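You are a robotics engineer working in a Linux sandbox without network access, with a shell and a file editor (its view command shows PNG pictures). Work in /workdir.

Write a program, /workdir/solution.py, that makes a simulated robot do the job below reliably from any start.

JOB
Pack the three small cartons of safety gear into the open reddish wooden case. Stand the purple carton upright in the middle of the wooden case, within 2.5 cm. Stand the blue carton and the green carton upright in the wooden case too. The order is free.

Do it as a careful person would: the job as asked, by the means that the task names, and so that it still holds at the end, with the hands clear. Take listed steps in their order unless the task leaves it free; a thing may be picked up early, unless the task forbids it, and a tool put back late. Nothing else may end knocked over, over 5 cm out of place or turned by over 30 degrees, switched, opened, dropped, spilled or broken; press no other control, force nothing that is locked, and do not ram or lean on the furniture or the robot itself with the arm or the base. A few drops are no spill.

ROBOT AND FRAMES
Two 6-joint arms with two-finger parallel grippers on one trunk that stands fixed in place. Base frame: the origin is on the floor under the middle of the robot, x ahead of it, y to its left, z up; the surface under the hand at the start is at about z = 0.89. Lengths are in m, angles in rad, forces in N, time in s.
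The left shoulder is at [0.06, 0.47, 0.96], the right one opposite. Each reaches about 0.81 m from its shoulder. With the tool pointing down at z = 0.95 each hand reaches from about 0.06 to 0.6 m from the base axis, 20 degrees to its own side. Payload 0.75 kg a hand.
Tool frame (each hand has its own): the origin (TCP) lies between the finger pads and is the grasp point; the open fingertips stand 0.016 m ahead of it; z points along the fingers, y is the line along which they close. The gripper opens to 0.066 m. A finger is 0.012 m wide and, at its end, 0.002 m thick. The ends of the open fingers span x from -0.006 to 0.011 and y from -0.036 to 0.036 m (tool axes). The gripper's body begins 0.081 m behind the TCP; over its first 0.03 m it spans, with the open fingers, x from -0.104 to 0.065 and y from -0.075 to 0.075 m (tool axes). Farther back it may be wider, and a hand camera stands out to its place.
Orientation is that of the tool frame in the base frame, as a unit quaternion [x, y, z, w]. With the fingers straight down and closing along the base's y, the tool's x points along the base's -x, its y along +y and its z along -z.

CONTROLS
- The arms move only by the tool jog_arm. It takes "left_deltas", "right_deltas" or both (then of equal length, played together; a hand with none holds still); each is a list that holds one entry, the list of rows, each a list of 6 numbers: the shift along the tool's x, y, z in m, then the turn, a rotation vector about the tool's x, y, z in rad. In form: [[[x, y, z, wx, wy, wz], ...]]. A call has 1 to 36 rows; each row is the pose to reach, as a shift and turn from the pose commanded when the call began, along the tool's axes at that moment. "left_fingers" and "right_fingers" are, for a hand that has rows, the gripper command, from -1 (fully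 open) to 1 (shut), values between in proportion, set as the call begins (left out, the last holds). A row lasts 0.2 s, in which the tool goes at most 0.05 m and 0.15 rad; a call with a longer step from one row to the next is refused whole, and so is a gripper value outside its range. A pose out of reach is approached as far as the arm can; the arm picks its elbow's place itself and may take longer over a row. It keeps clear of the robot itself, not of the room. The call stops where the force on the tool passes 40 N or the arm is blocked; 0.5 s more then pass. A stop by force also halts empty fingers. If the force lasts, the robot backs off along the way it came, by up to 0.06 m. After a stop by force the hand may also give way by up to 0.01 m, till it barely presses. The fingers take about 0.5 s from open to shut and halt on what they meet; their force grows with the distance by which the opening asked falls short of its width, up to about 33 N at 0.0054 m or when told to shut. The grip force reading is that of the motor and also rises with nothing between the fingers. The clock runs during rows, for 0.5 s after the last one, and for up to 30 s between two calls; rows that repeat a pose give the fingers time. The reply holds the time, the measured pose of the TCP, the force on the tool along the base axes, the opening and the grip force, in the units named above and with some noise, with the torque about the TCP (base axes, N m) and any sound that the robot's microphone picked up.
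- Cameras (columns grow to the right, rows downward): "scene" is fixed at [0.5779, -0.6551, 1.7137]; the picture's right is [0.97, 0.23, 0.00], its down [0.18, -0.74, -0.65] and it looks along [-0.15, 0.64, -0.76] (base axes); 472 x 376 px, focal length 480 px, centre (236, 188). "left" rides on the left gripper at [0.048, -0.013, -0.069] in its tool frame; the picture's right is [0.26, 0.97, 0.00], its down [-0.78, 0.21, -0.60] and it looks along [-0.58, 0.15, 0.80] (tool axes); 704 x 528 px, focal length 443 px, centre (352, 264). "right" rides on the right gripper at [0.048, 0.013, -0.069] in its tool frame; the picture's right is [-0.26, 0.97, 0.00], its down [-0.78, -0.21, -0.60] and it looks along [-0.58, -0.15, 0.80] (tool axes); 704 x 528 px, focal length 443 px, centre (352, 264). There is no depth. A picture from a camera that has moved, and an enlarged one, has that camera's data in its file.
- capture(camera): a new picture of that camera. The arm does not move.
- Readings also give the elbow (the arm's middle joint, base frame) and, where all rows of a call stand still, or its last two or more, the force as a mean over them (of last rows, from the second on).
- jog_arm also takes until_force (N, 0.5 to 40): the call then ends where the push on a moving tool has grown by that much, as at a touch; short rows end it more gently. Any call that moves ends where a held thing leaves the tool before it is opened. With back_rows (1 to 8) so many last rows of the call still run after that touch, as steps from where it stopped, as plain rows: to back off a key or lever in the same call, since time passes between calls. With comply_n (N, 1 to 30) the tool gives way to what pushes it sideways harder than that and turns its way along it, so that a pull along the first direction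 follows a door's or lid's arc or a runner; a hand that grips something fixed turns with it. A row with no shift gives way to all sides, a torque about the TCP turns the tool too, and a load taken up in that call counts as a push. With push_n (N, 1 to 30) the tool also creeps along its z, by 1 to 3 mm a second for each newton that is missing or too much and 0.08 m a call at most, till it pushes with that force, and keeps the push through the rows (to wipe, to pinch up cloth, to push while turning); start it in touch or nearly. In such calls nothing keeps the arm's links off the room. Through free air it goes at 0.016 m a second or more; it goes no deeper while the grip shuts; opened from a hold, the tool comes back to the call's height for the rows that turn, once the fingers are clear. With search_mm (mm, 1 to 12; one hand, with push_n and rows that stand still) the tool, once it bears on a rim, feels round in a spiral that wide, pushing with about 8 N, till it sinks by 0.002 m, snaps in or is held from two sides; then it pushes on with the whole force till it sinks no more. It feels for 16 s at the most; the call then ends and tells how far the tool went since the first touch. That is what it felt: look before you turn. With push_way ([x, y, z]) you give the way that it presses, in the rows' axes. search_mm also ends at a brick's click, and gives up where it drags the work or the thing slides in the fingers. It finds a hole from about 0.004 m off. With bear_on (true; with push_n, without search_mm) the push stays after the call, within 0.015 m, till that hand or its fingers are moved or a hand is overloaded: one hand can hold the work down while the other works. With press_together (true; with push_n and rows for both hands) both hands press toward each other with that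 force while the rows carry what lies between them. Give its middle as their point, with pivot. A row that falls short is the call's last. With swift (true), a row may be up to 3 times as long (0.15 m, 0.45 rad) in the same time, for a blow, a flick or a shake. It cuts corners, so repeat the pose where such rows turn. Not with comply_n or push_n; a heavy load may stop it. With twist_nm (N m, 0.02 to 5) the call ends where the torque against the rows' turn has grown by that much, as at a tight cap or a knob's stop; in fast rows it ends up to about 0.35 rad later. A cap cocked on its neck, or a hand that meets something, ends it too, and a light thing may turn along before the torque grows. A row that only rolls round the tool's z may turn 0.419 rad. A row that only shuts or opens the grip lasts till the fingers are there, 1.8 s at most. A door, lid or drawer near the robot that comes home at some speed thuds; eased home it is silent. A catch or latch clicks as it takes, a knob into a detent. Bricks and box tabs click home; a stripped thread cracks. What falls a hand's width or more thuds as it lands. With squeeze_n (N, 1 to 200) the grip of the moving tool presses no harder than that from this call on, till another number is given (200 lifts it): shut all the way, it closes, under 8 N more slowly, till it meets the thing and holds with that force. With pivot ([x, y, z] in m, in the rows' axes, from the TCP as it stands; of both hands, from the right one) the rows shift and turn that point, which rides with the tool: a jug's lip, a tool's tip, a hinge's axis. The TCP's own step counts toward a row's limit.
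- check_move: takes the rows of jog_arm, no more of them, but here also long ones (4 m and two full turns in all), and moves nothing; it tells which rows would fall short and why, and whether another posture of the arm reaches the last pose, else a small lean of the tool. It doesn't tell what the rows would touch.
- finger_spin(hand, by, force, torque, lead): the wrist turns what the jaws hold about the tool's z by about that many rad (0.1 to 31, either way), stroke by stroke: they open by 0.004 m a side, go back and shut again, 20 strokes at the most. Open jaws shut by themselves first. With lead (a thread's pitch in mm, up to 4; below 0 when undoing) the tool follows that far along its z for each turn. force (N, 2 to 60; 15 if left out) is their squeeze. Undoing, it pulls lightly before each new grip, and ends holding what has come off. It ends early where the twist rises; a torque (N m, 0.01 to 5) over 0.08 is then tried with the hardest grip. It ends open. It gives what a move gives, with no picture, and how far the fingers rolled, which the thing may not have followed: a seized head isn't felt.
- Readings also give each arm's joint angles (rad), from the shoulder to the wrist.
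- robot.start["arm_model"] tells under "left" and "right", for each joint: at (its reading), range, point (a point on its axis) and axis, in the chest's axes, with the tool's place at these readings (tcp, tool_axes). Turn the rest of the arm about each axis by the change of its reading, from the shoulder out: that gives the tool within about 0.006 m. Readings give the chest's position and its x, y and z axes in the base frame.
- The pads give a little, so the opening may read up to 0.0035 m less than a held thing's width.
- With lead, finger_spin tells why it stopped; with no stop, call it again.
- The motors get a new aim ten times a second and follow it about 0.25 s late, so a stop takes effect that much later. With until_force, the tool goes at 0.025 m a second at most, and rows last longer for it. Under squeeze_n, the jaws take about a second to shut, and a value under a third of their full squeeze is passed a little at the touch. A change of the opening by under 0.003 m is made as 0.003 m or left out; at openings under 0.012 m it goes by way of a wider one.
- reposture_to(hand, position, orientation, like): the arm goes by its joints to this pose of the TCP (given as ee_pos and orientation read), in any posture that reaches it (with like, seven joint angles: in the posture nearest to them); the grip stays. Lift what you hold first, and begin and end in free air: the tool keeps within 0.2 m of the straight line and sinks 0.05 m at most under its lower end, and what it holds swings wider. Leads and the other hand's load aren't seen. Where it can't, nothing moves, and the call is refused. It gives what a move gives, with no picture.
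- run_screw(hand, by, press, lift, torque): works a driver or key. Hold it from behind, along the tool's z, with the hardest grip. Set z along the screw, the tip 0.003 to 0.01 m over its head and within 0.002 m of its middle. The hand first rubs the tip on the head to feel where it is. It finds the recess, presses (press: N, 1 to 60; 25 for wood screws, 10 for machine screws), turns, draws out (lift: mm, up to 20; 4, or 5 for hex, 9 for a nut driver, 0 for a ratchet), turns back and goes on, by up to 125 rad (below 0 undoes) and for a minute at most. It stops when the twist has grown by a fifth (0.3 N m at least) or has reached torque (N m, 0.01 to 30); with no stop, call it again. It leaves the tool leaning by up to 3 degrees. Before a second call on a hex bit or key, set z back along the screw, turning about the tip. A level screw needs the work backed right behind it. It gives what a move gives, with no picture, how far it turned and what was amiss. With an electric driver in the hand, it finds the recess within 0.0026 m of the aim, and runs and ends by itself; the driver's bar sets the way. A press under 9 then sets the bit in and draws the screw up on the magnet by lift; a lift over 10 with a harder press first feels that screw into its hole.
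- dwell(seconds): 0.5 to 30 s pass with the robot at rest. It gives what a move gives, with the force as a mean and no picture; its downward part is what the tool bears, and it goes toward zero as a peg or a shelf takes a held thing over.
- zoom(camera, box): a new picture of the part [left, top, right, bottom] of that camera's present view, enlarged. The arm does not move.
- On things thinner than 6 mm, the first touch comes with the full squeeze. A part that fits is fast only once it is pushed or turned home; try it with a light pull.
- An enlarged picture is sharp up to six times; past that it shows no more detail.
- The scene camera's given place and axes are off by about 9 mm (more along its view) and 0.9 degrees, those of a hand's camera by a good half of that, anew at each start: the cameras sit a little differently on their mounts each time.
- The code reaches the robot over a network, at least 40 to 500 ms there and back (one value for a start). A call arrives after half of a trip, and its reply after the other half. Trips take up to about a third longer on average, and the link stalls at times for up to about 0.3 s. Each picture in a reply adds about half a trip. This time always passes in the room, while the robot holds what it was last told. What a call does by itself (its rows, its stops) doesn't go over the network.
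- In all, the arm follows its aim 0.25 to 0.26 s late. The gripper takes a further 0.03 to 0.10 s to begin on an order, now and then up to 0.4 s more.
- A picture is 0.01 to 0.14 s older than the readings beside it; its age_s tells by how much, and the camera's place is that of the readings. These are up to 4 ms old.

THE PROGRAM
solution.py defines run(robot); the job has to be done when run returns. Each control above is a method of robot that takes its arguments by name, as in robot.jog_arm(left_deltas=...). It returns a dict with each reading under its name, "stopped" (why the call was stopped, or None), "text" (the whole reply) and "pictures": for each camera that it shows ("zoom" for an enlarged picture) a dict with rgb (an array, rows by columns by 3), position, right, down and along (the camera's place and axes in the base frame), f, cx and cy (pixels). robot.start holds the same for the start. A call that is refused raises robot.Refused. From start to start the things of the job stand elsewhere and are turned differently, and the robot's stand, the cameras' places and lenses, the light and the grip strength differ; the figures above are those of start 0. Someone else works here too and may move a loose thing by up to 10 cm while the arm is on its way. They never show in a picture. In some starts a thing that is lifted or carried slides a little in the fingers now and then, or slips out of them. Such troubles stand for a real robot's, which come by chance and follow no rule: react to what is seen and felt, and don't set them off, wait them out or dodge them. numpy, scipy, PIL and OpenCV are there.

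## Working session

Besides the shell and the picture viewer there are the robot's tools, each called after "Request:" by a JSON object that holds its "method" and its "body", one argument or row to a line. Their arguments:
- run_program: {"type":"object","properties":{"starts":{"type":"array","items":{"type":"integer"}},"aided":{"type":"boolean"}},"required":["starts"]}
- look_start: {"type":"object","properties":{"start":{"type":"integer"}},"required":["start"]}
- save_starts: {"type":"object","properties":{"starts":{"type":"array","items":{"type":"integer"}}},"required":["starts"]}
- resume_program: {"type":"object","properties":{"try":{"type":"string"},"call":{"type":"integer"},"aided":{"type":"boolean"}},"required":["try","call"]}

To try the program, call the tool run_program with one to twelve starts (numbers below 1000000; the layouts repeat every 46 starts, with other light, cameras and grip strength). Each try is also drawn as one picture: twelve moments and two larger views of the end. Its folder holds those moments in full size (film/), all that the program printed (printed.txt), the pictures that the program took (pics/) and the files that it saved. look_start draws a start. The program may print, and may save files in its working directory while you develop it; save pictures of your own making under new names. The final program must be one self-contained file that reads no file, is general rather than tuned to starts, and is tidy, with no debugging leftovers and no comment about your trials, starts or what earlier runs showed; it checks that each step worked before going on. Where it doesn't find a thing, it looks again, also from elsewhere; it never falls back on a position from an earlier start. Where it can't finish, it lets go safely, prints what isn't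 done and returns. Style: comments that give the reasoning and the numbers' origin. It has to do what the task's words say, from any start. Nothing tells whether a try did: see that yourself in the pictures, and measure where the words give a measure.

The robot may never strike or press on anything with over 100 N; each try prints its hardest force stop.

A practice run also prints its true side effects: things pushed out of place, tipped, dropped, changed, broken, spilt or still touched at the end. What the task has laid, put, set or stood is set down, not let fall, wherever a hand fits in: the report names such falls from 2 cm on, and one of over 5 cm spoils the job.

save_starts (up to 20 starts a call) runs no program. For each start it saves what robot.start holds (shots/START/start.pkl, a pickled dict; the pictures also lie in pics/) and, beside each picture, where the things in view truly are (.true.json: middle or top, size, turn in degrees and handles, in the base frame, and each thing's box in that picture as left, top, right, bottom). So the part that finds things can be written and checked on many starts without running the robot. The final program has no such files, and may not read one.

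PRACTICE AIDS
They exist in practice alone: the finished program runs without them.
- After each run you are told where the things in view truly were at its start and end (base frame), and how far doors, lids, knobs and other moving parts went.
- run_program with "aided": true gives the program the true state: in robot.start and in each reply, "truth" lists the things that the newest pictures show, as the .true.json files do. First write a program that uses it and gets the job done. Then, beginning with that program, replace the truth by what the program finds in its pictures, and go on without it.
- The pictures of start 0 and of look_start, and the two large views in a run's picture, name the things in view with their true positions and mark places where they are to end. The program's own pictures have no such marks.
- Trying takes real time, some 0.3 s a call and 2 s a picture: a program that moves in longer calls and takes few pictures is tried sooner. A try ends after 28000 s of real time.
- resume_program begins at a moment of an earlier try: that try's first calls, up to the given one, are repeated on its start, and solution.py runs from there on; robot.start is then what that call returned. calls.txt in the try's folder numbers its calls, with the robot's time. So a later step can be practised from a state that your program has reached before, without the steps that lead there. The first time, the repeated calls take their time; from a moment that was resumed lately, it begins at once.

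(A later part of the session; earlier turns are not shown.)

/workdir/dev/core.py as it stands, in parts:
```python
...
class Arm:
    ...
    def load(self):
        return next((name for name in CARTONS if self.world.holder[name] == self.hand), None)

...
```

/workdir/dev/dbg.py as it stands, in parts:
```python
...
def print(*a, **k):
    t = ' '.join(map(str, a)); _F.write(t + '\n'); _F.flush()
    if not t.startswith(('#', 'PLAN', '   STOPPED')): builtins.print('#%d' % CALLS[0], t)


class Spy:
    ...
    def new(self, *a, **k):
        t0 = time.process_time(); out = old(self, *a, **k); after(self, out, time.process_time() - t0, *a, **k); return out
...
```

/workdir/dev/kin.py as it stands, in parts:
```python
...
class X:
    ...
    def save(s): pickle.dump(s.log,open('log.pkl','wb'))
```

Request:
{"method": "run_program", "body": {
  "starts": [424,425,426,427,428,429,430,431,432,433,434,435]
}}

```text
start 424: the program ran to its end; ended at 176 s after 121 calls; force stops 0; side effects: none; picture: runs/036_start424/film.png
truly, at the start (base frame, m): box of mask filters middle [0.29, 0.074, 0.94], turned 90.0 degrees; cherry box top [0.704, 0.169, 0.9], turned -18.0 degrees; box of nitrile gloves middle [0.363, 0.016, 0.94], turned 49.0 degrees; box of lens wipes middle [0.349, 0.26, 0.94], turned -37.0 degrees; cherry box middle [0.704, 0.169, 0.925], turned -18.0 degrees
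truly, at the end (base frame, m): box of mask filters middle [0.702, 0.165, 0.95], turned 163.0 degrees; box of nitrile gloves middle [0.646, 0.11, 0.95], turned 162.0 degrees; box of lens wipes middle [0.686, 0.245, 0.95], turned -17.0 degrees
All cartons are packed.

start 425: the program ran to its end; ended at 156 s after 126 calls; force stops 0; side effects: none; picture: runs/036_start425/film.png
truly, at the start (base frame, m): box of mask filters middle [0.277, -0.018, 0.94], turned 90.0 degrees; cherry box top [0.585, 0.116, 0.9], turned 165.0 degrees; box of nitrile gloves middle [0.359, -0.001, 0.94], turned -133.0 degrees; box of lens wipes middle [0.289, 0.106, 0.94], turned 140.0 degrees; cherry box middle [0.585, 0.116, 0.925], turned 165.0 degrees
truly, at the end (base frame, m): box of mask filters middle [0.573, 0.11, 0.95], turned 165.0 degrees; cherry box top [0.585, 0.116, 0.9], turned 165.0 degrees; box of nitrile gloves middle [0.595, 0.039, 0.95], turned -15.0 degrees; box of lens wipes middle [0.575, 0.191, 0.95], turned 152.0 degrees; sanding blank middle [0.542, 0.57, 0.905], turned 70.0 degrees; hex bolt middle [0.397, 0.698, 0.898], turned 40.0 degrees; wrench middle [0.389, -0.73, 0.893], turned 20.0 degrees
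All cartons are packed.

start 426: the program ran to its end; ended at 212 s after 123 calls; force stops 0; side effects: none; picture: runs/036_start426/film.png
truly, at the start (base frame, m): box of mask filters middle [0.374, -0.18, 0.94], turned 90.0 degrees; cherry box top [0.57, -0.233, 0.9], turned 6.0 degrees; box of nitrile gloves middle [0.383, -0.336, 0.94], turned 131.0 degrees; box of lens wipes middle [0.419, 0.125, 0.94], turned -120.0 degrees; sanding blank middle [0.59, 0.444, 0.905], turned 70.0 degrees; cherry box middle [0.57, -0.233, 0.925], turned 6.0 degrees; hex bolt middle [0.397, 0.698, 0.898], turned 40.0 degrees; hex nut middle [0.686, 0.48, 0.899], turned 1.0 degrees; hex nut middle [0.719, 0.483, 0.899], turned -1.0 degrees; screw tray middle [0.73, 0.504, 0.905], turned 4.0 degrees; hex nut middle [0.75, 0.479, 0.898], turned 2.0 degrees; wrench middle [0.389, -0.73, 0.893], turned 20.0 degrees
truly, at the end (base frame, m): box of mask filters middle [0.569, -0.236, 0.95], turned -144.0 degrees; cherry box top [0.57, -0.233, 0.9], turned 6.0 degrees; box of nitrile gloves middle [0.607, -0.301, 0.95], turned -99.0 degrees; box of lens wipes middle [0.533, -0.164, 0.95], turned -174.0 degrees; sanding blank middle [0.59, 0.444, 0.905], turned 70.0 degrees; cherry box middle [0.57, -0.233, 0.925], turned 6.0 degrees
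All cartons are packed.

start 427: the program ran to its end; ended at 245 s after 160 calls; force stops 0; side effects: none; picture: runs/036_start427/film.png
truly, at the start (base frame, m): box of mask filters middle [0.269, -0.14, 0.94], turned 90.0 degrees; cherry box top [0.476, 0.016, 0.9], turned -112.0 degrees; box of nitrile gloves middle [0.282, -0.254, 0.94], turned -74.0 degrees; box of lens wipes middle [0.27, 0.07, 0.94], turned 90.0 degrees; cherry box middle [0.476, 0.016, 0.925], turned -112.0 degrees
truly, at the end (base frame, m): box of mask filters middle [0.476, 0.015, 0.95], turned 158.0 degrees; box of nitrile gloves middle [0.541, -0.041, 0.95], turned -128.0 degrees; box of lens wipes middle [0.425, 0.071, 0.95], turned 68.0 degrees; screw tray middle [0.59, 0.58, 0.905], turned 4.0 degrees
The green carton has slid by 0.018 m; it is set down to be taken anew.
All cartons are packed.

start 428: the program ran to its end; ended at 203 s after 167 calls; force stops 0; side effects: none; picture: runs/036_start428/film.png
truly, at the start (base frame, m): box of mask filters middle [0.473, 0.129, 0.94], turned 90.0 degrees; cherry box top [0.68, 0.23, 0.9], turned 18.0 degrees; box of nitrile gloves middle [0.492, -0.074, 0.94], turned 43.0 degrees; box of lens wipes middle [0.378, 0.276, 0.94], turned -118.0 degrees; cherry box middle [0.68, 0.23, 0.925], turned 18.0 degrees
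truly, at the end (base frame, m): box of mask filters middle [0.68, 0.227, 0.95], turned 138.0 degrees; box of nitrile gloves middle [0.701, 0.298, 0.95], turned 124.0 degrees; box of lens wipes middle [0.619, 0.293, 0.95], turned 18.0 degrees; hex bolt middle [0.447, 0.698, 0.898], turned 40.0 degrees
All cartons are packed.

start 429: the program ran to its end; ended at 277 s after 168 calls; force stops 0; side effects: none; picture: runs/036_start429/film.png
truly, at the start (base frame, m): box of mask filters middle [0.348, 0.282, 0.94], turned 90.0 degrees; cherry box top [0.564, 0.219, 0.9], turned 92.0 degrees; box of nitrile gloves middle [0.472, -0.018, 0.94], turned 11.0 degrees; box of lens wipes middle [0.485, 0.386, 0.94], turned -81.0 degrees; cherry box middle [0.564, 0.219, 0.925], turned 92.0 degrees; hex bolt middle [0.397, 0.698, 0.898], turned 40.0 degrees
truly, at the end (base frame, m): box of mask filters middle [0.562, 0.22, 0.95], turned -43.0 degrees; cherry box top [0.564, 0.219, 0.9], turned 92.0 degrees; box of nitrile gloves middle [0.633, 0.251, 0.95], turned 108.0 degrees; box of lens wipes middle [0.484, 0.185, 0.95], turned 3.0 degrees; cherry box middle [0.564, 0.219, 0.925], turned 92.0 degrees; hex bolt middle [0.397, 0.698, 0.898], turned 40.0 degrees
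All cartons are packed.

start 430: the program ran to its end; ended at 203 s after 162 calls; force stops 0; side effects: none; picture: runs/036_start430/film.png
truly, at the start (base frame, m): box of mask filters middle [0.335, -0.063, 0.94], turned 90.0 degrees; cherry box top [0.671, -0.181, 0.9], turned 108.0 degrees; box of nitrile gloves middle [0.355, -0.26, 0.94], turned -24.0 degrees; box of lens wipes middle [0.481, 0.105, 0.94], turned -29.0 degrees; cherry box middle [0.671, -0.181, 0.925], turned 108.0 degrees
truly, at the end (base frame, m): box of mask filters middle [0.672, -0.178, 0.95], turned 17.0 degrees; cherry box top [0.671, -0.181, 0.9], turned 108.0 degrees; box of nitrile gloves middle [0.592, -0.163, 0.95], turned 48.0 degrees; box of lens wipes middle [0.608, -0.244, 0.95], turned -118.0 degrees; sanding blank middle [0.59, 0.465, 0.905], turned 70.0 degrees; wrench middle [0.389, -0.73, 0.893], turned 20.0 degrees
All cartons are packed.

start 431: the program ran to its end; ended at 191 s after 152 calls; force stops 0; side effects: none; picture: runs/036_start431/film.png
truly, at the start (base frame, m): box of mask filters middle [0.432, -0.328, 0.94], turned 90.0 degrees; cherry box top [0.676, -0.369, 0.9], turned 33.0 degrees; box of nitrile gloves middle [0.341, -0.464, 0.94], turned -7.0 degrees; box of lens wipes middle [0.398, -0.14, 0.94], turned -49.0 degrees; tailstock crank middle [0.377, 0.57, 1.191], turned to 0.0 degrees (shut 0.0, open 1440.0); cedar offcut middle [0.298, 0.55, 0.899], turned 87.0 degrees; hex bolt middle [0.397, 0.348, 0.898], turned 40.0 degrees; cherry box middle [0.676, -0.369, 0.925], turned 33.0 degrees; sanding blank middle [0.59, 0.27, 0.905], turned 70.0 degrees
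truly, at the end (base frame, m): box of mask filters middle [0.678, -0.368, 0.95], turned -13.0 degrees; cherry box top [0.676, -0.369, 0.9], turned 33.0 degrees; box of nitrile gloves middle [0.599, -0.323, 0.95], turned 32.0 degrees; box of lens wipes middle [0.678, -0.446, 0.95], turned -147.0 degrees; tailstock crank middle [0.377, 0.57, 1.191], turned to 0.0 degrees (shut 0.0, open 1440.0); hex bolt middle [0.397, 0.348, 0.898], turned 40.0 degrees; sanding blank middle [0.59, 0.27, 0.905], turned 70.0 degrees
truly, parts that move: tailstock crank turns from 0 (shut) to 1440 (open) degrees: 0 at the start, 0 to 0 on the way, 0 at the end
The blue carton has slid by 0.022 m; it is set down to be taken anew.
All cartons are packed.

start 432: the program ran to its end; ended at 213 s after 162 calls; force stops 0; side effects: none; picture: runs/036_start432/film.png
truly, at the start (base frame, m): box of mask filters middle [0.403, -0.013, 0.94], turned 90.0 degrees; cherry box top [0.628, 0.17, 0.9], turned -96.0 degrees; box of nitrile gloves middle [0.64, -0.018, 0.94], turned -174.0 degrees; box of lens wipes middle [0.411, 0.188, 0.94], turned -67.0 degrees; cherry box middle [0.628, 0.17, 0.925], turned -96.0 degrees
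truly, at the end (base frame, m): box of mask filters middle [0.631, 0.168, 0.95], turned 159.0 degrees; cherry box top [0.628, 0.17, 0.9], turned -96.0 degrees; box of nitrile gloves middle [0.555, 0.219, 0.95], turned -96.0 degrees; box of lens wipes middle [0.553, 0.137, 0.95], turned -21.0 degrees
All cartons are packed.

start 433: the program ran to its end; ended at 260 s after 212 calls; force stops 0; side effects: none; picture: runs/036_start433/film.png
truly, at the start (base frame, m): box of mask filters middle [0.381, -0.097, 0.94], turned 90.0 degrees; cherry box top [0.694, -0.116, 0.9], turned -65.0 degrees; box of nitrile gloves middle [0.335, -0.211, 0.94], turned 143.0 degrees; box of lens wipes middle [0.451, 0.179, 0.94], turned 125.0 degrees; cherry box middle [0.694, -0.116, 0.925], turned -65.0 degrees
truly, at the end (base frame, m): box of mask filters middle [0.694, -0.118, 0.95], turned 25.0 degrees; cherry box top [0.694, -0.116, 0.9], turned -65.0 degrees; box of nitrile gloves middle [0.616, -0.11, 0.95], turned -140.0 degrees; box of lens wipes middle [0.452, 0.176, 0.94], turned 120.0 degrees
The green carton has slid by 0.020 m; it is set down to be taken anew.
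The green carton has slid by 0.023 m; it is set down to be taken anew.
Not done: green not packed.

start 434: the program ran to its end; ended at 170 s after 132 calls; force stops 0; side effects: none; picture: runs/036_start434/film.png
truly, at the start (base frame, m): box of mask filters middle [0.333, -0.01, 0.94], turned 90.0 degrees; cherry box top [0.647, 0.061, 0.9], turned 48.0 degrees; box of nitrile gloves middle [0.407, -0.083, 0.94], turned 129.0 degrees; box of lens wipes middle [0.46, 0.317, 0.94], turned 131.0 degrees; cherry box middle [0.647, 0.061, 0.925], turned 48.0 degrees
truly, at the end (base frame, m): box of mask filters middle [0.646, 0.06, 0.95], turned 139.0 degrees; cherry box top [0.647, 0.061, 0.9], turned 48.0 degrees; box of nitrile gloves middle [0.628, 0.143, 0.95], turned 153.0 degrees; box of lens wipes middle [0.553, 0.077, 0.95], turned 124.0 degrees; hex bolt middle [0.397, 0.698, 0.898], turned 40.0 degrees
Trying anew: the way to the purple carton's spot is not as planned
All cartons are packed.

start 435: the program ran to its end; ended at 140 s after 122 calls; force stops 0; side effects: none; picture: runs/036_start435/film.png
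truly, at the start (base frame, m): box of mask filters middle [0.393, 0.055, 0.94], turned 90.0 degrees; cherry box top [0.689, 0.09, 0.9], turned 5.0 degrees; box of nitrile gloves middle [0.39, -0.075, 0.94], turned 150.0 degrees; box of lens wipes middle [0.515, 0.277, 0.94], turned -21.0 degrees
truly, at the end (base frame, m): box of mask filters middle [0.69, 0.088, 0.95], turned 125.0 degrees; box of nitrile gloves middle [0.656, 0.027, 0.95], turned 154.0 degrees; box of lens wipes middle [0.644, 0.163, 0.95], turned 4.0 degrees; wrench middle [0.489, -0.68, 0.893], turned 20.0 degrees
All cartons are packed.
```

```bash
cd /workdir; ls runs/035_start414/pics/*.png | sed 's/.*\///' | tail -18 | tr '\n' ' '; echo; tail -22 runs/035_start414/calls.txt | awk '{printf "%s | ", substr($0,1,120)}'; echo; ls runs/035_start412/pics/*.png | sed 's/.*\///' | tr '\n' ' '; echo; grep -n -i "stop" runs/035_start412/calls.txt runs/035_start414/calls.txt | cut -c1-200; ls runs/035_start414/film
```

```text
108_right.png 111_left.png 112_zoom.png 113_right.png 115_left.png 116_zoom.png 117_right.png 130_zoom.png 131_right.png 135_zoom.png 136_right.png 138_zoom.png 139_right.png 142_right.png 146_right.png 154_left.png 155_right.png 156_zoom.png 
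112 140.4 s jog_arm | 113 141.8 s jog_arm | 114 141.9 s zoom | 115 142.5 s capture | 116 144.3 s jog_arm | 117 144.4 s zoom | 118 144.7 s capture | 119 145.9 s jog_arm | 120 146.9 s jog_arm | 121 147.0 s capture | 122 148.5 s jog_arm | 123 151.2 s jog_arm | 124 151.2 s capture | 125 153.6 s jog_arm | 126 156.3 s jog_arm | 127 157.9 s jog_arm | 128 158.8 s reposture_to | 129 162.0 s jog_arm | 130 163.4 s jog_arm | 131 163.5 s capture | 132 164.2 s capture | 133 164.6 s zoom | 
000_left.png 000_right.png 000_scene.png 006_left.png 007_right.png 008_zoom.png 012_zoom.png 013_right.png 015_zoom.png 016_right.png 019_right.png 023_right.png 027_left.png 028_zoom.png 029_right.png 043_zoom.png 044_right.png 046_zoom.png 047_right.png 050_right.png 054_right.png 058_left.png 059_zoom.png 060_right.png 064_left.png 065_zoom.png 066_right.png 069_left.png 070_zoom.png 071_right.png 082_zoom.png 083_right.png 087_zoom.png 088_right.png 090_zoom.png 091_right.png 094_right.png 097_right.png 106_left.png 107_right.png 108_zoom.png 112_zoom.png 113_right.png 115_zoom.png 116_right.png 118_right.png 123_right.png 127_left.png 128_right.png 129_zoom.png 133_zoom.png 134_right.png 136_zoom.png 137_right.png 139_right.png 143_right.png 146_left.png 147_zoom.png 148_right.png 152_left.png 153_zoom.png 154_right.png 158_left.png 159_zoom.png 161_right.png 172_zoom.png 173_right.png 176_zoom.png 177_right.png 179_zoom.png 180_right.png 183_right.png 186_right.png 189_left.png 190_zoom.png 191_right.png 194_left.png 195_zoom.png 196_right.png 198_left.png 199_zoom.png 200_right.png 211_zoom.png 212_right.png 215_left.png 216_right.png 217_zoom.png 
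00_0s.png
01_17s.png
02_31s.png
03_52s.png
04_63s.png
05_76s.png
06_88s.png
07_99s.png
08_112s.png
09_134s.png
10_151s.png
11_165s.png
```

View /workdir/runs/035_start414/film.png

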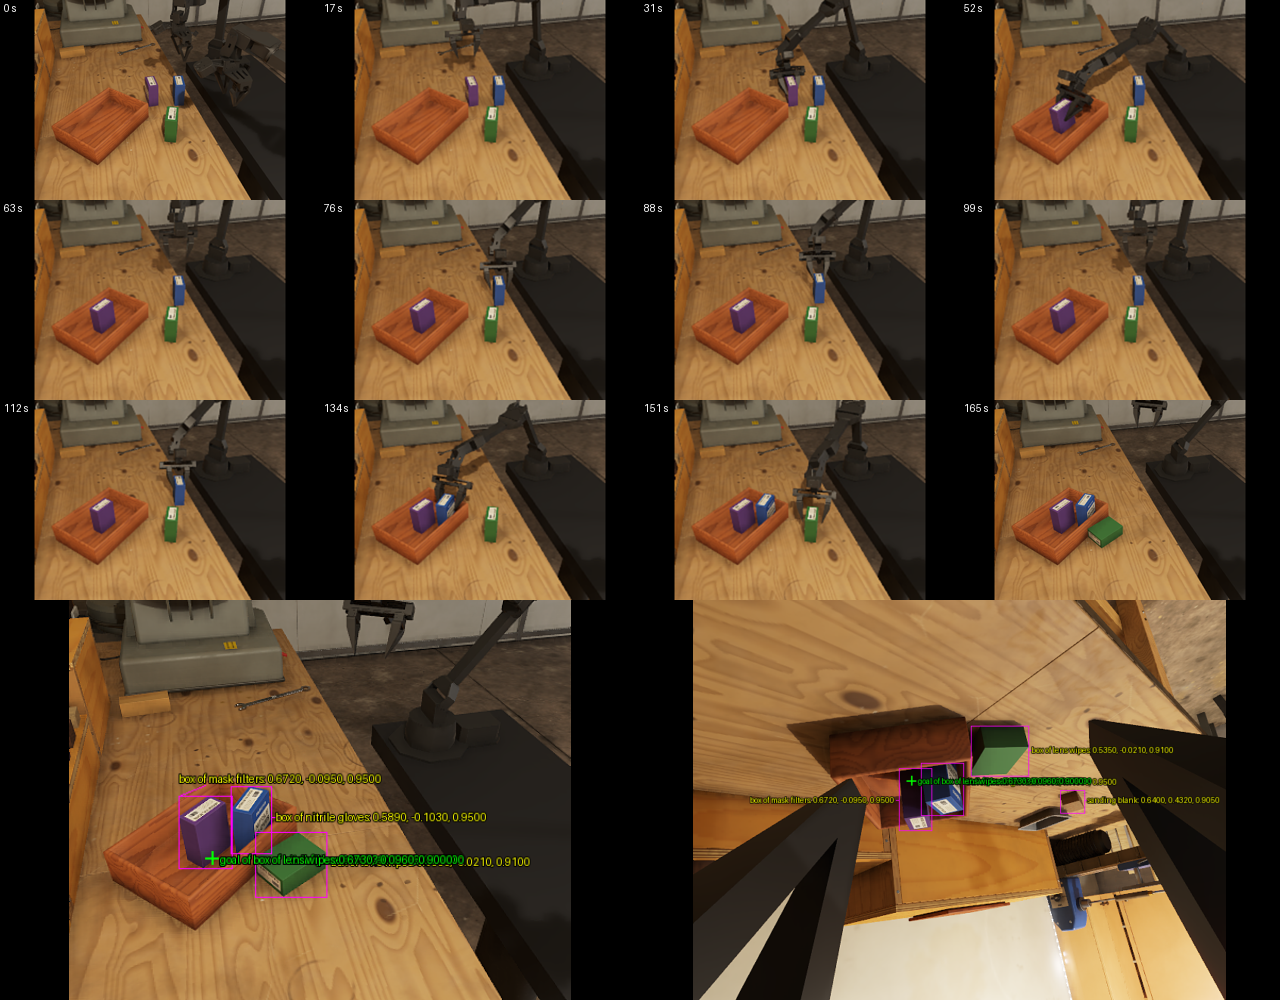

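```bash
cd /workdir; python - <<'E'
from PIL import Image,ImageDraw
fs=['035_start414/pics/'+f for f in '138_zoom 142_right 146_right 156_zoom'.split()]+['035_start412/pics/'+f for f in '090_zoom 097_right 108_zoom 115_zoom 118_right 123_right 129_zoom 143_right'.split()]
M=Image.new('RGB',(470*4,352*3))
for k,f in enumerate(fs):
    im=Image.open(f'runs/{f}.png').convert('RGB'); im.thumbnail((470,352)); ImageDraw.Draw(im).text((4,4),f,fill=(255,255,0)); M.paste(im,(470*(k%4),352*(k//4)))
M.save('dev/a.png')
E
python - <<'E'
import json,numpy as np
for f in ['035_start414/pics/146_right','035_start412/pics/097_right','035_start412/pics/123_right']:
    j=json.load(open('/workdir/runs/'+f+'.json')); print(f,{k:(np.round(v,3).tolist() if isinstance(v,list) else v) for k,v in j.items()})
E
```

```text
035_start414/pics/146_right {'position': [0.396, -0.087, 0.972], 'right': [-0.858, 0.504, 0.1], 'down': [0.213, 0.172, 0.962], 'along': [0.468, 0.846, -0.255], 'f': 442.9, 'cx': 352.0, 'cy': 264.0, 'age_s': 0.044}
035_start412/pics/097_right {'position': [0.422, -0.431, 0.999], 'right': [-0.844, 0.531, 0.077], 'down': [0.375, 0.481, 0.793], 'along': [0.384, 0.698, -0.605], 'f': 442.9, 'cx': 352.0, 'cy': 264.0, 'age_s': 0.049}
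035_start412/pics/123_right {'position': [0.45, -0.362, 1.018], 'right': [-0.82, 0.572, -0.009], 'down': [0.523, 0.756, 0.393], 'along': [0.231, 0.317, -0.92], 'f': 442.9, 'cx': 352.0, 'cy': 264.0, 'age_s': 0.04}
```

View /workdir/dev/a.png

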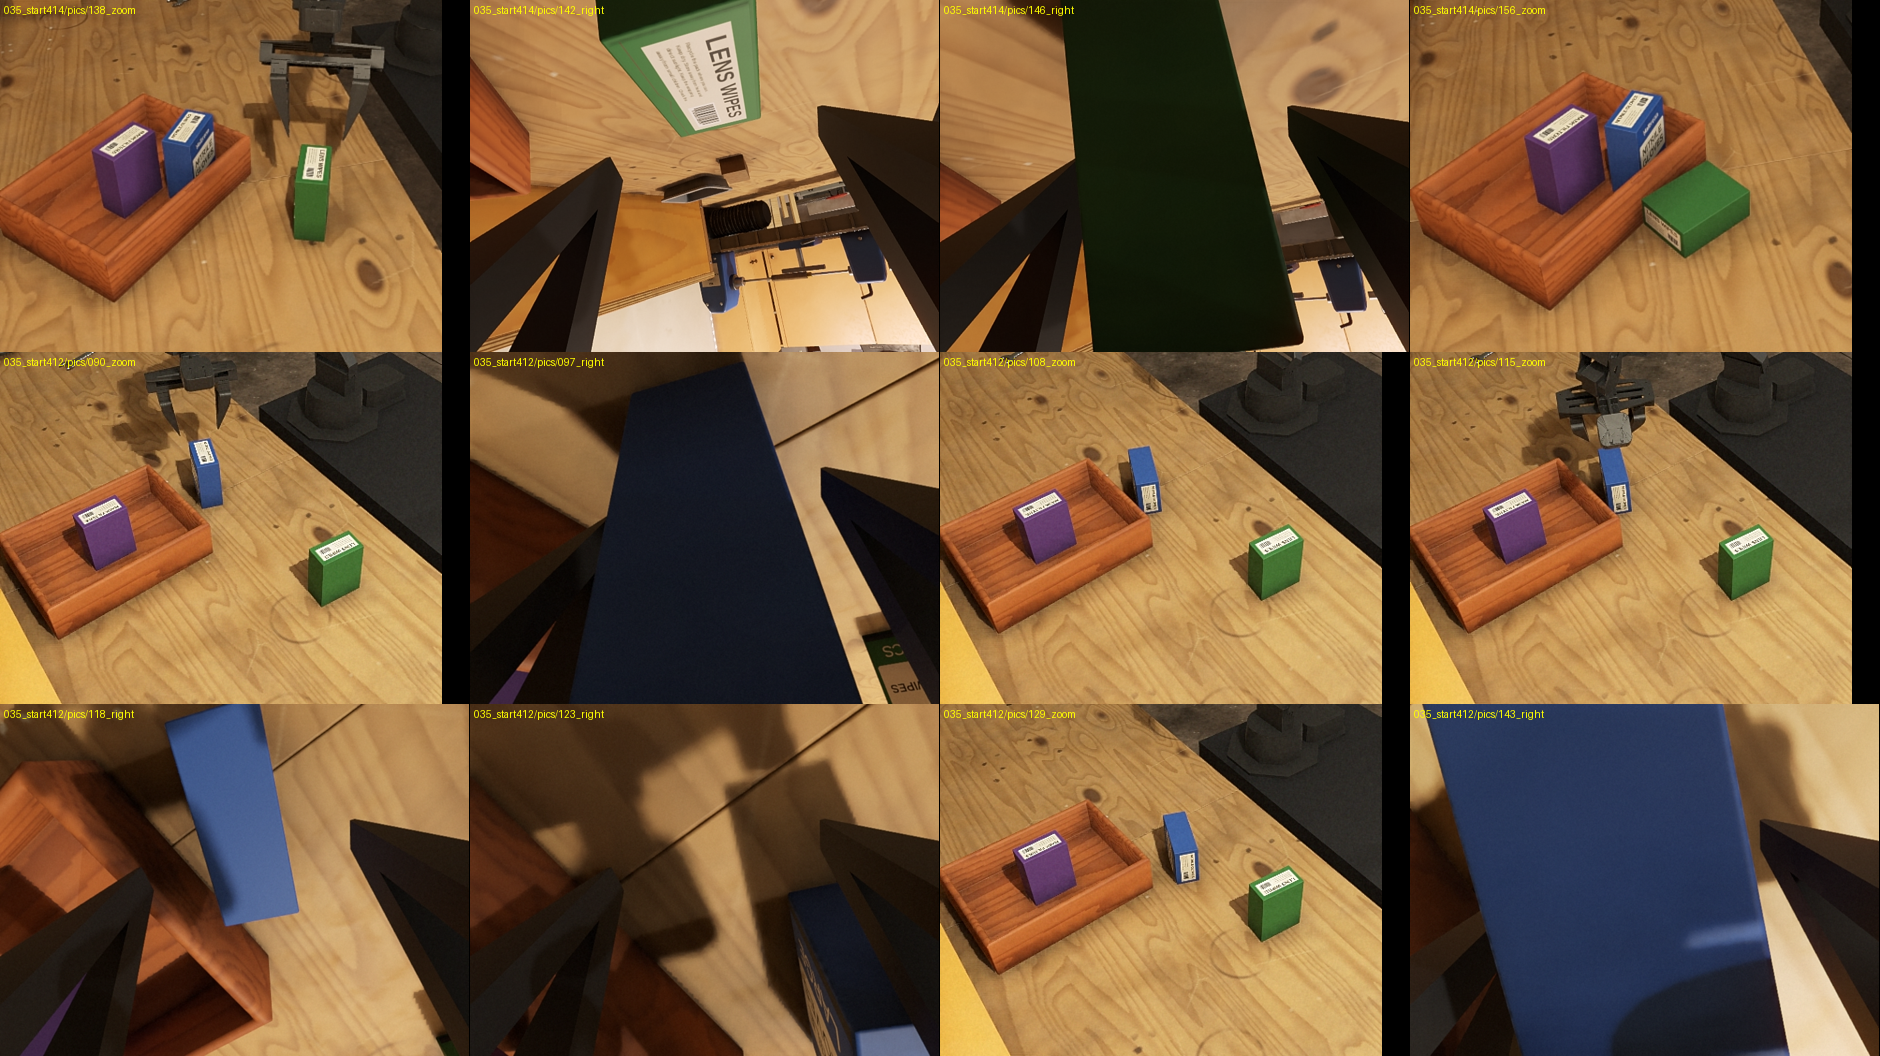

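```bash
cd /workdir; python - <<'E'
from PIL import Image,ImageDraw
fs=['035_start412/pics/'+f for f in '147_zoom 153_zoom 172_zoom 217_zoom'.split()]
M=Image.new('RGB',(470*4,352))
for k,f in enumerate(fs):
    im=Image.open(f'runs/{f}.png').convert('RGB'); im.thumbnail((470,352)); ImageDraw.Draw(im).text((4,4),f,fill=(255,255,0)); M.paste(im,(470*(k%4),352*(k//4)))
M.save('dev/a.png')
E
cat dev/mkx.sh; cat dev/exp5.py | head -60; sed -n 78,100p dev/dbg.py; cat dev/replay.py
```

```text
#!/bin/bash
cd /workdir; cat src/[0-9]_*.py > dev/core.py; cat dev/core.py dev/dbg.py dev/exp0.py $1 > solution.py; python -c "import ast;ast.parse(open('/workdir/solution.py').read())"

def ZB(job, p):
    u = job.frame.project(apply(inv(job.world.camera('scene')), np.array([p])))[0]
    return [int(max(u[0] - 60, 0)), int(max(u[1] - 60, 0)), int(min(u[0] + 60, 472)), int(min(u[1] + 45, 376))]

def _run(robot):
    job = resume_job(robot); W = job.world; job.survey()
    name = next(n for n in CARTONS if abs(W.pose(n)[2, 2]) < .5)
    for hand, want, eps, opening, lean, strokes in VARIANTS:
        arm = job.arms[hand]
        def frame():
            P = W.pose(name)
            k, s = max(itertools.product(range(3), (1, -1)), key=lambda e: e[1] * P[:2, e[0]] @ want)
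            o = P[:3, k] * s
            edge = P[:3, 3] + o * CARTON[k] / 2; edge[2] = BENCH
            return shift(edge) @ turn('z', np.arctan2(-o[1], -o[0]))     # x inward
        def tool(up):
            return frame() @ hand_pose([eps, 0, 0.04 + up], np.pi / 2, 0, -lean * DEG) @ inv(TIP)
        arm.travel(tool(0)); arm.fingers(JAWS); job.look_around(); job.look(hand)
        arm.lower(tool(0.03)); job.look(hand); job.look_around(); arm.fingers(opening)
        arm.settle(tool(0.02), 0.002); arm.follow(column(tool(0), 0.02, 0.006), GENTLE, learn=False)
        F = frame(); base = shift([0, 0, -0.006]) @ arm.aim; at = (0, -6)
        print('VARIANT', eps, opening, lean, (inv(F) @ arm.pose() @ TIP)[:3, 3] * 1e3)
        for stroke in strokes:
            rows = []
            for p in stroke:
                n = max(1, int(np.ceil(norm(np.subtract(p, at)) / STEP)))
                rows += [shift(F[:3, :3] @ [-o / 1e3, 0, -d / 1e3]) @ base for o, d in np.linspace(at, p, n + 1)[1:]]; at = p
            arm.jog(rows)
            d = (inv(F) @ arm.pose() @ TIP)[:3, 3] * 1e3
            robot.zoom(camera='scene', box=ZB(job, W.pose(name)[:3, 3]))
            x = next(x for x in LOG[-1][2]['truth'] if NAMES.get(x['name']) == name)
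            print('to', p, 'tip', d, 'carton', apply(inv(F), np.array([x['centre']]))[0] * 1e3, 'tilt', 90 - x['tilt'], 'yaw', x['yaw'], x.get('size'))
        arm.follow(np.array([shift(F[:3, :3] @ [-d, 0, d / 2]) @ arm.pose() for d in np.linspace(0, 0.035, 8)]), GENTLE, learn=False)
        arm.rise(); W.forget(name); job.survey(); truth_line('end')
        if abs(W.pose(name)[2, 1]) < .5: break

STEP = 4
TIP = shift([0.0027, -0.0022, 0.0164])
P1 = [[(0, 8), (0, 8)], [(12, 9), (20, 11), (26, 15), (26, 30)]]
P2 = [[(0, 8), (0, 8)], [(12, 9)], [(17, 10)], [(20, 11)], [(23, 13)], [(25, 15)], [(26, 19)], [(26, 24)], [(26, 30)]]
VARIANTS = [('right', (-1, 0), 0.004, 0, 10, P2), ('right', (-1, 0), 0.004, 0, 10, P1), ('right', (-1, 0), 0.006, 0, 10, P1)]
    try:
        _run(Spy(robot))
    except BaseException:
        traceback.print_exc(); print(traceback.format_exc()); raise
    finally:
        for _, _, r in LOG:
            for p in r.get('pictures', {}).values(): p['rgb'] = np.asarray(p['rgb'], np.uint8)
        pickle.dump([(k, a, dict(r)) for k, a, r in LOG], open('log.pkl', 'wb'))
"""replay.py run k1,k2..: feed a logged run's pictures to the present World; draw overlays at these calls"""
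import sys,pickle,time;sys.path.insert(0,'dev')
import core
from core import *
from PIL import Image
NAMES = {'box of mask filters': 'purple', 'box of nitrile gloves': 'blue', 'box of lens wipes': 'green', 'cherry box': 'case'}
def tru(r): return {NAMES[x['name']]:x for x in r.get('truth') or [] if x['name'] in NAMES and 'centre' in x}
def overlay(W,cam,shot,before=None):
    p=Picture(shot,1,W.red[cam])
    if cam!='scene': p.hide_fingers(W.view(cam,'fingers'),W.opening[cam],5)
    p.sort_colours(before or {});im=np.zeros_like(p.rgb);im[p.wood]=(200,180,120);im[p.grey]=(70,70,70)
    for n,col in dict(case=(200,60,20),purple=(170,0,220),blue=(0,90,255),green=(0,220,0)).items(): im[p.masks[n]]=col
    out=[]
    for I in (np.clip(p.rgb*1.2,0,255),im):
        k=600/I.shape[1];I=cv2.resize(I.astype(np.uint8),None,fx=k,fy=k)
        for views,c in ((before or {},(255,255,0)),({n:W.view(cam,n) for n in W.known()},(0,255,255))):
            for n,v in views.items():
                P,_,_=p.outline(n,v,[])
                for u in p.project(apply(v,P)): cv2.circle(I,tuple(int(x) for x in (u+.5)*k),1,c,-1)
        out.append(cv2.copyMakeBorder(I[:480],0,max(0,480-I.shape[0]),0,0,cv2.BORDER_CONSTANT))
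    return np.vstack(out)
def line(W,seen,T):
    o=[];worst=0
    for n in THINGS:
        if n not in W.known(): o.append(n[0]+'?');continue
        P=W.pose(n);tag=(n[0].upper() if n in seen else n[0])+('*' if W.holder[n] else '')
        if n in T:
            d=(P[:3,3]-T[n]['centre'])*1e3;y=(np.degrees(yaw_of(P))-T[n].get('yaw',0)+90)%180-90;tag+='(%.0f,%.0f,%.0f;%.0f)'%(*d,y)
        if W.holder[n]: tag+='[l%.0f s%.0f]'%(np.degrees(np.arcsin(W.local(n)[2,0])),W.hang_sigma(n)*1e3)
        if abs(P[2,2])<.9: tag+='LYING'
        o.append(tag)
    return ' '.join(o)
def replay(run,show=(),quiet=False,each=None):
    L=pickle.load(open(f'runs/{run}/log.pkl','rb'));W=World(L[0][2]);ims=[];moved=False
    for k,(n,a,r) in enumerate(L):
        if k and n not in ('capture','zoom'):
            W.read(r);moved=True
            for h in SIDE:
                held=[x for x in CARTONS if W.holder[x]==h];f=a.get(h+'_fingers')
                ok=-.007<W.opening[h]-.04<.003
                if f==1 and ok and not held and W.standing():
                    x=min((x for x in W.standing() if x!='case'),key=lambda x:norm((W.pose(x)-W.tool(h))[:3,3]));W.hold(x,h)
                elif held and not ok:
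                    if f is not None and W.pose(held[0])[2,3]<.96: W.rest(held[0],W.pose(held[0]),RESTING*[.15,.15,1,1,1,.15])
                    else: W.forget(held[0])
            continue
        for x in CARTONS:
            if W.holder[x] and moved: W.allow_slide(x)
        moved=False
        for c in (('scene','left','right') if k==0 else r['pictures']):
            cam='scene' if c=='zoom' else c;shot=r['pictures'][c];before={x:W.view(cam,x) for x in W.known()}
            seen=W.observe(cam,shot)
            if not quiet: print(f'#{k} {cam}:',line(W,seen,tru(r)),flush=True)
            if each: each(k,cam,W,seen,tru(r),before)
            if k in show: ims.append(overlay(W,cam,shot,before))
        if show and k>=max(show): break
    if ims: Image.fromarray(np.hstack(ims)).save('dev/a.png')
if __name__=='__main__': replay(sys.argv[1],[int(x) for x in sys.argv[2].split(',')] if len(sys.argv)>2 else ())
```

View /workdir/dev/a.png

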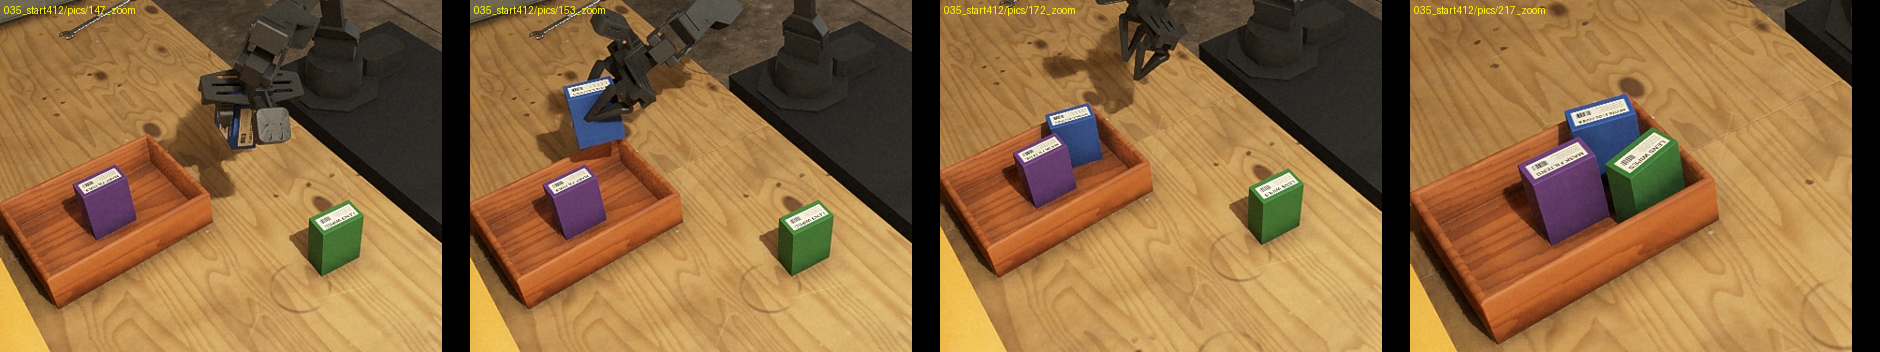

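```bash
cd /workdir; for k in 0 1 2 3 4; do echo "=== exp$k"; cat dev/exp$k.py; done; ls runs | sed 's/_start/ /' | awk '{a[$1]=a[$1]" "$2} END{for(k in a) print k":"a[k]}' | sort | cut -c1-90 | sed -n 12,34p
```

```text
=== exp0


# ================================================================ experiment harness (not final)
def resume_job(robot):
    st = dict(robot.start); st['pictures'] = {c: robot.capture(camera=c)['pictures'][c] for c in ('scene', 'left', 'right')}
    robot.start = st
    for n in CARTONS: pass
    old = World.__init__
    def init(s, start):
        old(s, start)
        for n in CARTONS: s.lying[n] = 0.9
    World.__init__ = init
    job = Job(robot)
    return job


def truth_line(tag):
    r = LOG[-1][2]
    print(tag, [(NAMES[x['name']], x['centre'], x['yaw'], x['tilt']) for x in r.get('truth') or [] if x['name'] in NAMES and 'centre' in x and x.get('tilt', 0) > 2])
=== exp1

def _run(robot):
    job = resume_job(robot); W = job.world; job.survey()
    name = next(n for n in CARTONS if abs(W.pose(n)[2, 2]) < .5); hand = 'right'; arm = job.arms[hand]
    for eps, lean, path in VARIANTS:
        def frame():
            P = W.pose(name); o = P[:3, 2] * -np.sign(P[1, 2])          # outward: the end that faces -y
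            edge = P[:3, 3] + o * 0.05; edge[2] = BENCH
            return shift(edge) @ turn('z', np.arctan2(-o[1], -o[0]))     # x inward
        def tool(out, down):
            return frame() @ hand_pose([eps - out / 1e3, 0, 0.04 - down / 1e3], 0, lean * DEG) @ shift([-0.0076, 0, -0.0164])
        arm.travel(tool(0, 0)); arm.fingers(JAWS); job.look_around(); job.look(hand)
        arm.lower(tool(0, -30)); job.look(hand); job.look_around(); arm.fingers(0.04)
        arm.lower(tool(0, -8)); arm.settle(tool(0, -8), 0.002)
        print('VARIANT', eps, lean, 'touch', arm.touch_down(tool(0, 0)))
        for a, b in zip(path[:-1], path[1:]):
            arm.follow(np.array([tool(*x) for x in np.linspace(a, b, 5)]), 0.004, learn=False)
            d = (inv(frame()) @ arm.pose())[:3, 3] - (inv(frame()) @ tool(0, 0))[:3, 3]
            robot.zoom(camera='scene', box=ZB(job, W.pose(name)[:3, 3])); truth_line('to %s at (%.1f, %.1f)' % (b, -d[0] * 1e3, -d[2] * 1e3))
        arm.follow(np.array([tool(*(np.array(path[-1]) + [d, -d / 2])) for d in np.linspace(0, 35, 8)]), GENTLE, learn=False)
        arm.rise(); W.forget(name); job.survey(); truth_line('end')
        if abs(W.pose(name)[2, 2]) > .5: break

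VARIANTS = [(0.006, 25, [(0, 7), (10, 7), (20, 8), (25, 9), (28, 10), (30, 12), (31, 14), (32, 16), (32, 18), (32, 20), (32, 22), (32, 24), (32, 26)]),
            (0.008, 45, [(0, 7), (10, 7), (20, 8), (25, 9), (28, 10), (30, 12), (31, 14), (32, 16), (32, 18), (32, 20), (32, 22), (32, 24), (32, 26)])]

def ZB(job, p):
    u = job.frame.project(apply(inv(job.world.camera('scene')), np.array([p])))[0]
    return [int(max(u[0] - 60, 0)), int(max(u[1] - 60, 0)), int(min(u[0] + 60, 472)), int(min(u[1] + 45, 376))]
=== exp2

def ZB(job, p):
    u = job.frame.project(apply(inv(job.world.camera('scene')), np.array([p])))[0]
    return [int(max(u[0] - 70, 0)), int(max(u[1] - 70, 0)), int(min(u[0] + 70, 472)), int(min(u[1] + 45, 376))]

def _run(robot):
    job = resume_job(robot); W = job.world; job.survey()
    name = next(n for n in CARTONS if abs(W.pose(n)[2, 2]) < .5)
    for hand, want, lean, h, slide in VARIANTS:
        arm = job.arms[hand]
        def frame():
            P = W.pose(name)
            k, s = max(itertools.product(range(3), (1, -1)), key=lambda e: e[1] * P[:2, e[0]] @ want)
            o = P[:3, k] * s
            edge = P[:3, 3] + o * CARTON[k] / 2; edge[2] = BENCH
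            return shift(edge) @ turn('z', np.arctan2(o[1], o[0])), CARTON[k]
        def tool(th, s, F=None, up=0):
            F, w = F or frame()
            p = apply(turn('y', th * DEG), np.array([[-w, 0, h]]))[0] + [s, 0, up]
            return F @ hand_pose(p, 0, lean * DEG) @ shift([0.0022, 0, -0.0164])
        arm.travel(tool(0, -0.015)); arm.fingers(JAWS); job.look_around(); job.look(hand)
        arm.lower(tool(0, -0.015, up=0.04)); job.look(hand); job.look_around(); arm.fingers(0.03)
        arm.lower(tool(0, -0.015)); arm.settle(tool(0, -0.015), 0.002)
        F = frame()
        path = [(0, -0.015), (0, 0.005)] + [(th, 0.005 + slide * min(th / 30, 1)) for th in (5, 10, 20, 30, 40, 50, 60, 70, 80, 88)]
        print('VARIANT', hand, want, lean, h, slide)
        for a, b in zip(path[:-1], path[1:]):
            arm.follow(np.array([tool(*x, F) for x in np.linspace(a, b, 5)]), 0.006, learn=False)
            d = (inv(F[0]) @ arm.pose() @ shift([-0.0022, 0, 0.0164]))[:3, 3] * 1e3
            robot.zoom(camera='scene', box=ZB(job, W.pose(name)[:3, 3])); truth_line('to %s tip at %s' % (np.round(b, 3).tolist(), d))
        arm.follow(column(arm.pose(), 0, 0.04), GENTLE, learn=False)
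        arm.rise(); W.forget(name); job.survey(); truth_line('end')
        if abs(W.pose(name)[2, 2]) > .5: break

VARIANTS = [('right', (-0.3, 1), 35, 0.030, 0.025)]
=== exp3

def ZB(job, p):
    u = job.frame.project(apply(inv(job.world.camera('scene')), np.array([p])))[0]
    return [int(max(u[0] - 60, 0)), int(max(u[1] - 60, 0)), int(min(u[0] + 60, 472)), int(min(u[1] + 45, 376))]

def _run(robot):
    job = resume_job(robot); W = job.world; job.survey()
    name = next(n for n in CARTONS if abs(W.pose(n)[2, 2]) < .5)
    for hand, want, eps, opening, lean, strokes in VARIANTS:
        arm = job.arms[hand]
        def frame():
            P = W.pose(name)
            k, s = max(itertools.product(range(3), (1, -1)), key=lambda e: e[1] * P[:2, e[0]] @ want)
            o = P[:3, k] * s
            edge = P[:3, 3] + o * CARTON[k] / 2; edge[2] = BENCH
            return shift(edge) @ turn('z', np.arctan2(-o[1], -o[0]))     # x inward
        def tool(up):
            return frame() @ hand_pose([eps, 0, 0.04 + up], 0, lean * DEG) @ shift([-0.0076, 0, -0.0164])
        arm.travel(tool(0)); arm.fingers(JAWS); job.look_around(); job.look(hand)
        arm.lower(tool(0.03)); job.look(hand); job.look_around(); arm.fingers(opening)
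        arm.settle(tool(0.02), 0.002); arm.follow(column(tool(0), 0.02, 0.006), GENTLE, learn=False)
        F = frame(); base = shift([0, 0, -0.006]) @ arm.aim; at = (0, -6)
        print('VARIANT', eps, opening, lean, (inv(F) @ arm.pose() @ shift([0.0076, 0, 0.0164]))[:3, 3] * 1e3)
        for stroke in strokes:
            rows = []
            for p in stroke:
                n = max(1, int(np.ceil(norm(np.subtract(p, at)) / STEP)))
                rows += [shift(F[:3, :3] @ [-o / 1e3, 0, -d / 1e3]) @ base for o, d in np.linspace(at, p, n + 1)[1:]]; at = p
            arm.jog(rows)
            d = (inv(F) @ arm.pose() @ shift([0.0076, 0, 0.0164]))[:3, 3] * 1e3
            robot.zoom(camera='scene', box=ZB(job, W.pose(name)[:3, 3]))
            x = next(x for x in LOG[-1][2]['truth'] if NAMES.get(x['name']) == name)
            print('to', p, 'tip', d, 'carton', apply(inv(F), np.array([x['centre']]))[0] * 1e3, 'tilt', 90 - x['tilt'], 'yaw', x['yaw'])
        arm.follow(np.array([shift(F[:3, :3] @ [-d, 0, d / 2]) @ arm.pose() for d in np.linspace(0, 0.035, 8)]), GENTLE, learn=False)
        arm.rise(); W.forget(name); job.survey(); truth_line('end')
        if abs(W.pose(name)[2, 2]) > .5: break

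STEP = 4
VARIANTS = [('right', (0, -1), 0.004, 0.03, 40, [[(0, 8), (0, 8)], [(12, 9), (20, 11)], [(25, 14)], [(25, 19)], [(25, 24)], [(25, 30)]]),
            ('right', (0, -1), 0.004, 0.03, 40, [[(0, 8), (0, 8)], [(12, 9), (20, 11), (26, 15), (26, 30)]]),
            ('right', (0, -1), 0.004, 0.03, 60, [[(0, 8), (0, 8)], [(12, 9), (20, 11), (26, 15), (26, 30)]])]
=== exp4

def ZB(job, p):
    u = job.frame.project(apply(inv(job.world.camera('scene')), np.array([p])))[0]
    return [int(max(u[0] - 60, 0)), int(max(u[1] - 60, 0)), int(min(u[0] + 60, 472)), int(min(u[1] + 45, 376))]

def _run(robot):
    job = resume_job(robot); W = job.world; job.survey()
    name = next(n for n in CARTONS if abs(W.pose(n)[2, 2]) < .5)
    for hand, want, eps, opening, lean, strokes in VARIANTS:
        arm = job.arms[hand]
        def frame():
            P = W.pose(name)
            k, s = max(itertools.product(range(3), (1, -1)), key=lambda e: e[1] * P[:2, e[0]] @ want)
            o = P[:3, k] * s
            edge = P[:3, 3] + o * CARTON[k] / 2; edge[2] = BENCH
            return shift(edge) @ turn('z', np.arctan2(-o[1], -o[0]))     # x inward
        def tool(up):
            return frame() @ hand_pose([eps, 0, 0.04 + up], -np.pi / 2, 0, lean * DEG) @ inv(TIP)
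        arm.travel(tool(0)); arm.fingers(JAWS); job.look_around(); job.look(hand)
        arm.lower(tool(0.03)); job.look(hand); job.look_around(); arm.fingers(opening)
        arm.settle(tool(0.02), 0.002); arm.follow(column(tool(0), 0.02, 0.006), GENTLE, learn=False)
        F = frame(); base = shift([0, 0, -0.006]) @ arm.aim; at = (0, -6)
        print('VARIANT', eps, opening, lean, (inv(F) @ arm.pose() @ TIP)[:3, 3] * 1e3)
        for stroke in strokes:
            rows = []
            for p in stroke:
                n = max(1, int(np.ceil(norm(np.subtract(p, at)) / STEP)))
                rows += [shift(F[:3, :3] @ [-o / 1e3, 0, -d / 1e3]) @ base for o, d in np.linspace(at, p, n + 1)[1:]]; at = p
            arm.jog(rows)
            d = (inv(F) @ arm.pose() @ TIP)[:3, 3] * 1e3
            robot.zoom(camera='scene', box=ZB(job, W.pose(name)[:3, 3]))
            x = next(x for x in LOG[-1][2]['truth'] if NAMES.get(x['name']) == name)
            print('to', p, 'tip', d, 'carton', apply(inv(F), np.array([x['centre']]))[0] * 1e3, 'tilt', 90 - x['tilt'], 'yaw', x['yaw'])
        arm.follow(np.array([shift(F[:3, :3] @ [-d, 0, d / 2]) @ arm.pose() for d in np.linspace(0, 0.035, 8)]), GENTLE, learn=False)
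        arm.rise(); W.forget(name); job.survey(); truth_line('end')
        if abs(W.pose(name)[2, 2]) > .5: break

STEP = 4
TIP = shift([0.0027, 0.0022, 0.0164])
P1 = [[(0, 8), (0, 8)], [(12, 9), (20, 11), (26, 15), (26, 30)]]
VARIANTS = [('right', (0, -1), 0.001, 0, 10, P1), ('right', (0, -1), -0.001, 0, 10, P1), ('right', (0, -1), -0.003, 0, 10, P1)]
015: 2
016: 22 37 38 39 40 42 43 44 45 48 69 82
017: 2
018: 2
019: 2
020: 2
021: 2
022: 2
023: 40 44 69
024: 100 101 102 103 104 105
025: 200 201 202 203 204 205 206 207 208 209 210 211
026: 0 12 15 3 30 33 6 9
027: 212 213 214 215 216 217 218 219 220 221 222 223
028: 224 225 226 227 228 229 230 231 232 233 234
029: 235 236 237 238 239 240 241 242 243 244 245
030: 205 209 210 224 226 232 234 235 239 69
031: 300 301 302 303 304 305 306 307 308 309 310 311
032: 309
033: 210 226 234 309
034: 400 401 402 403 404 405 406 407 408 409 410 411
035: 412 413 414 415 416 417 418 419 420 421 422 423
036: 424 425 426 427 428 429 430 431 432 433 434 435
```

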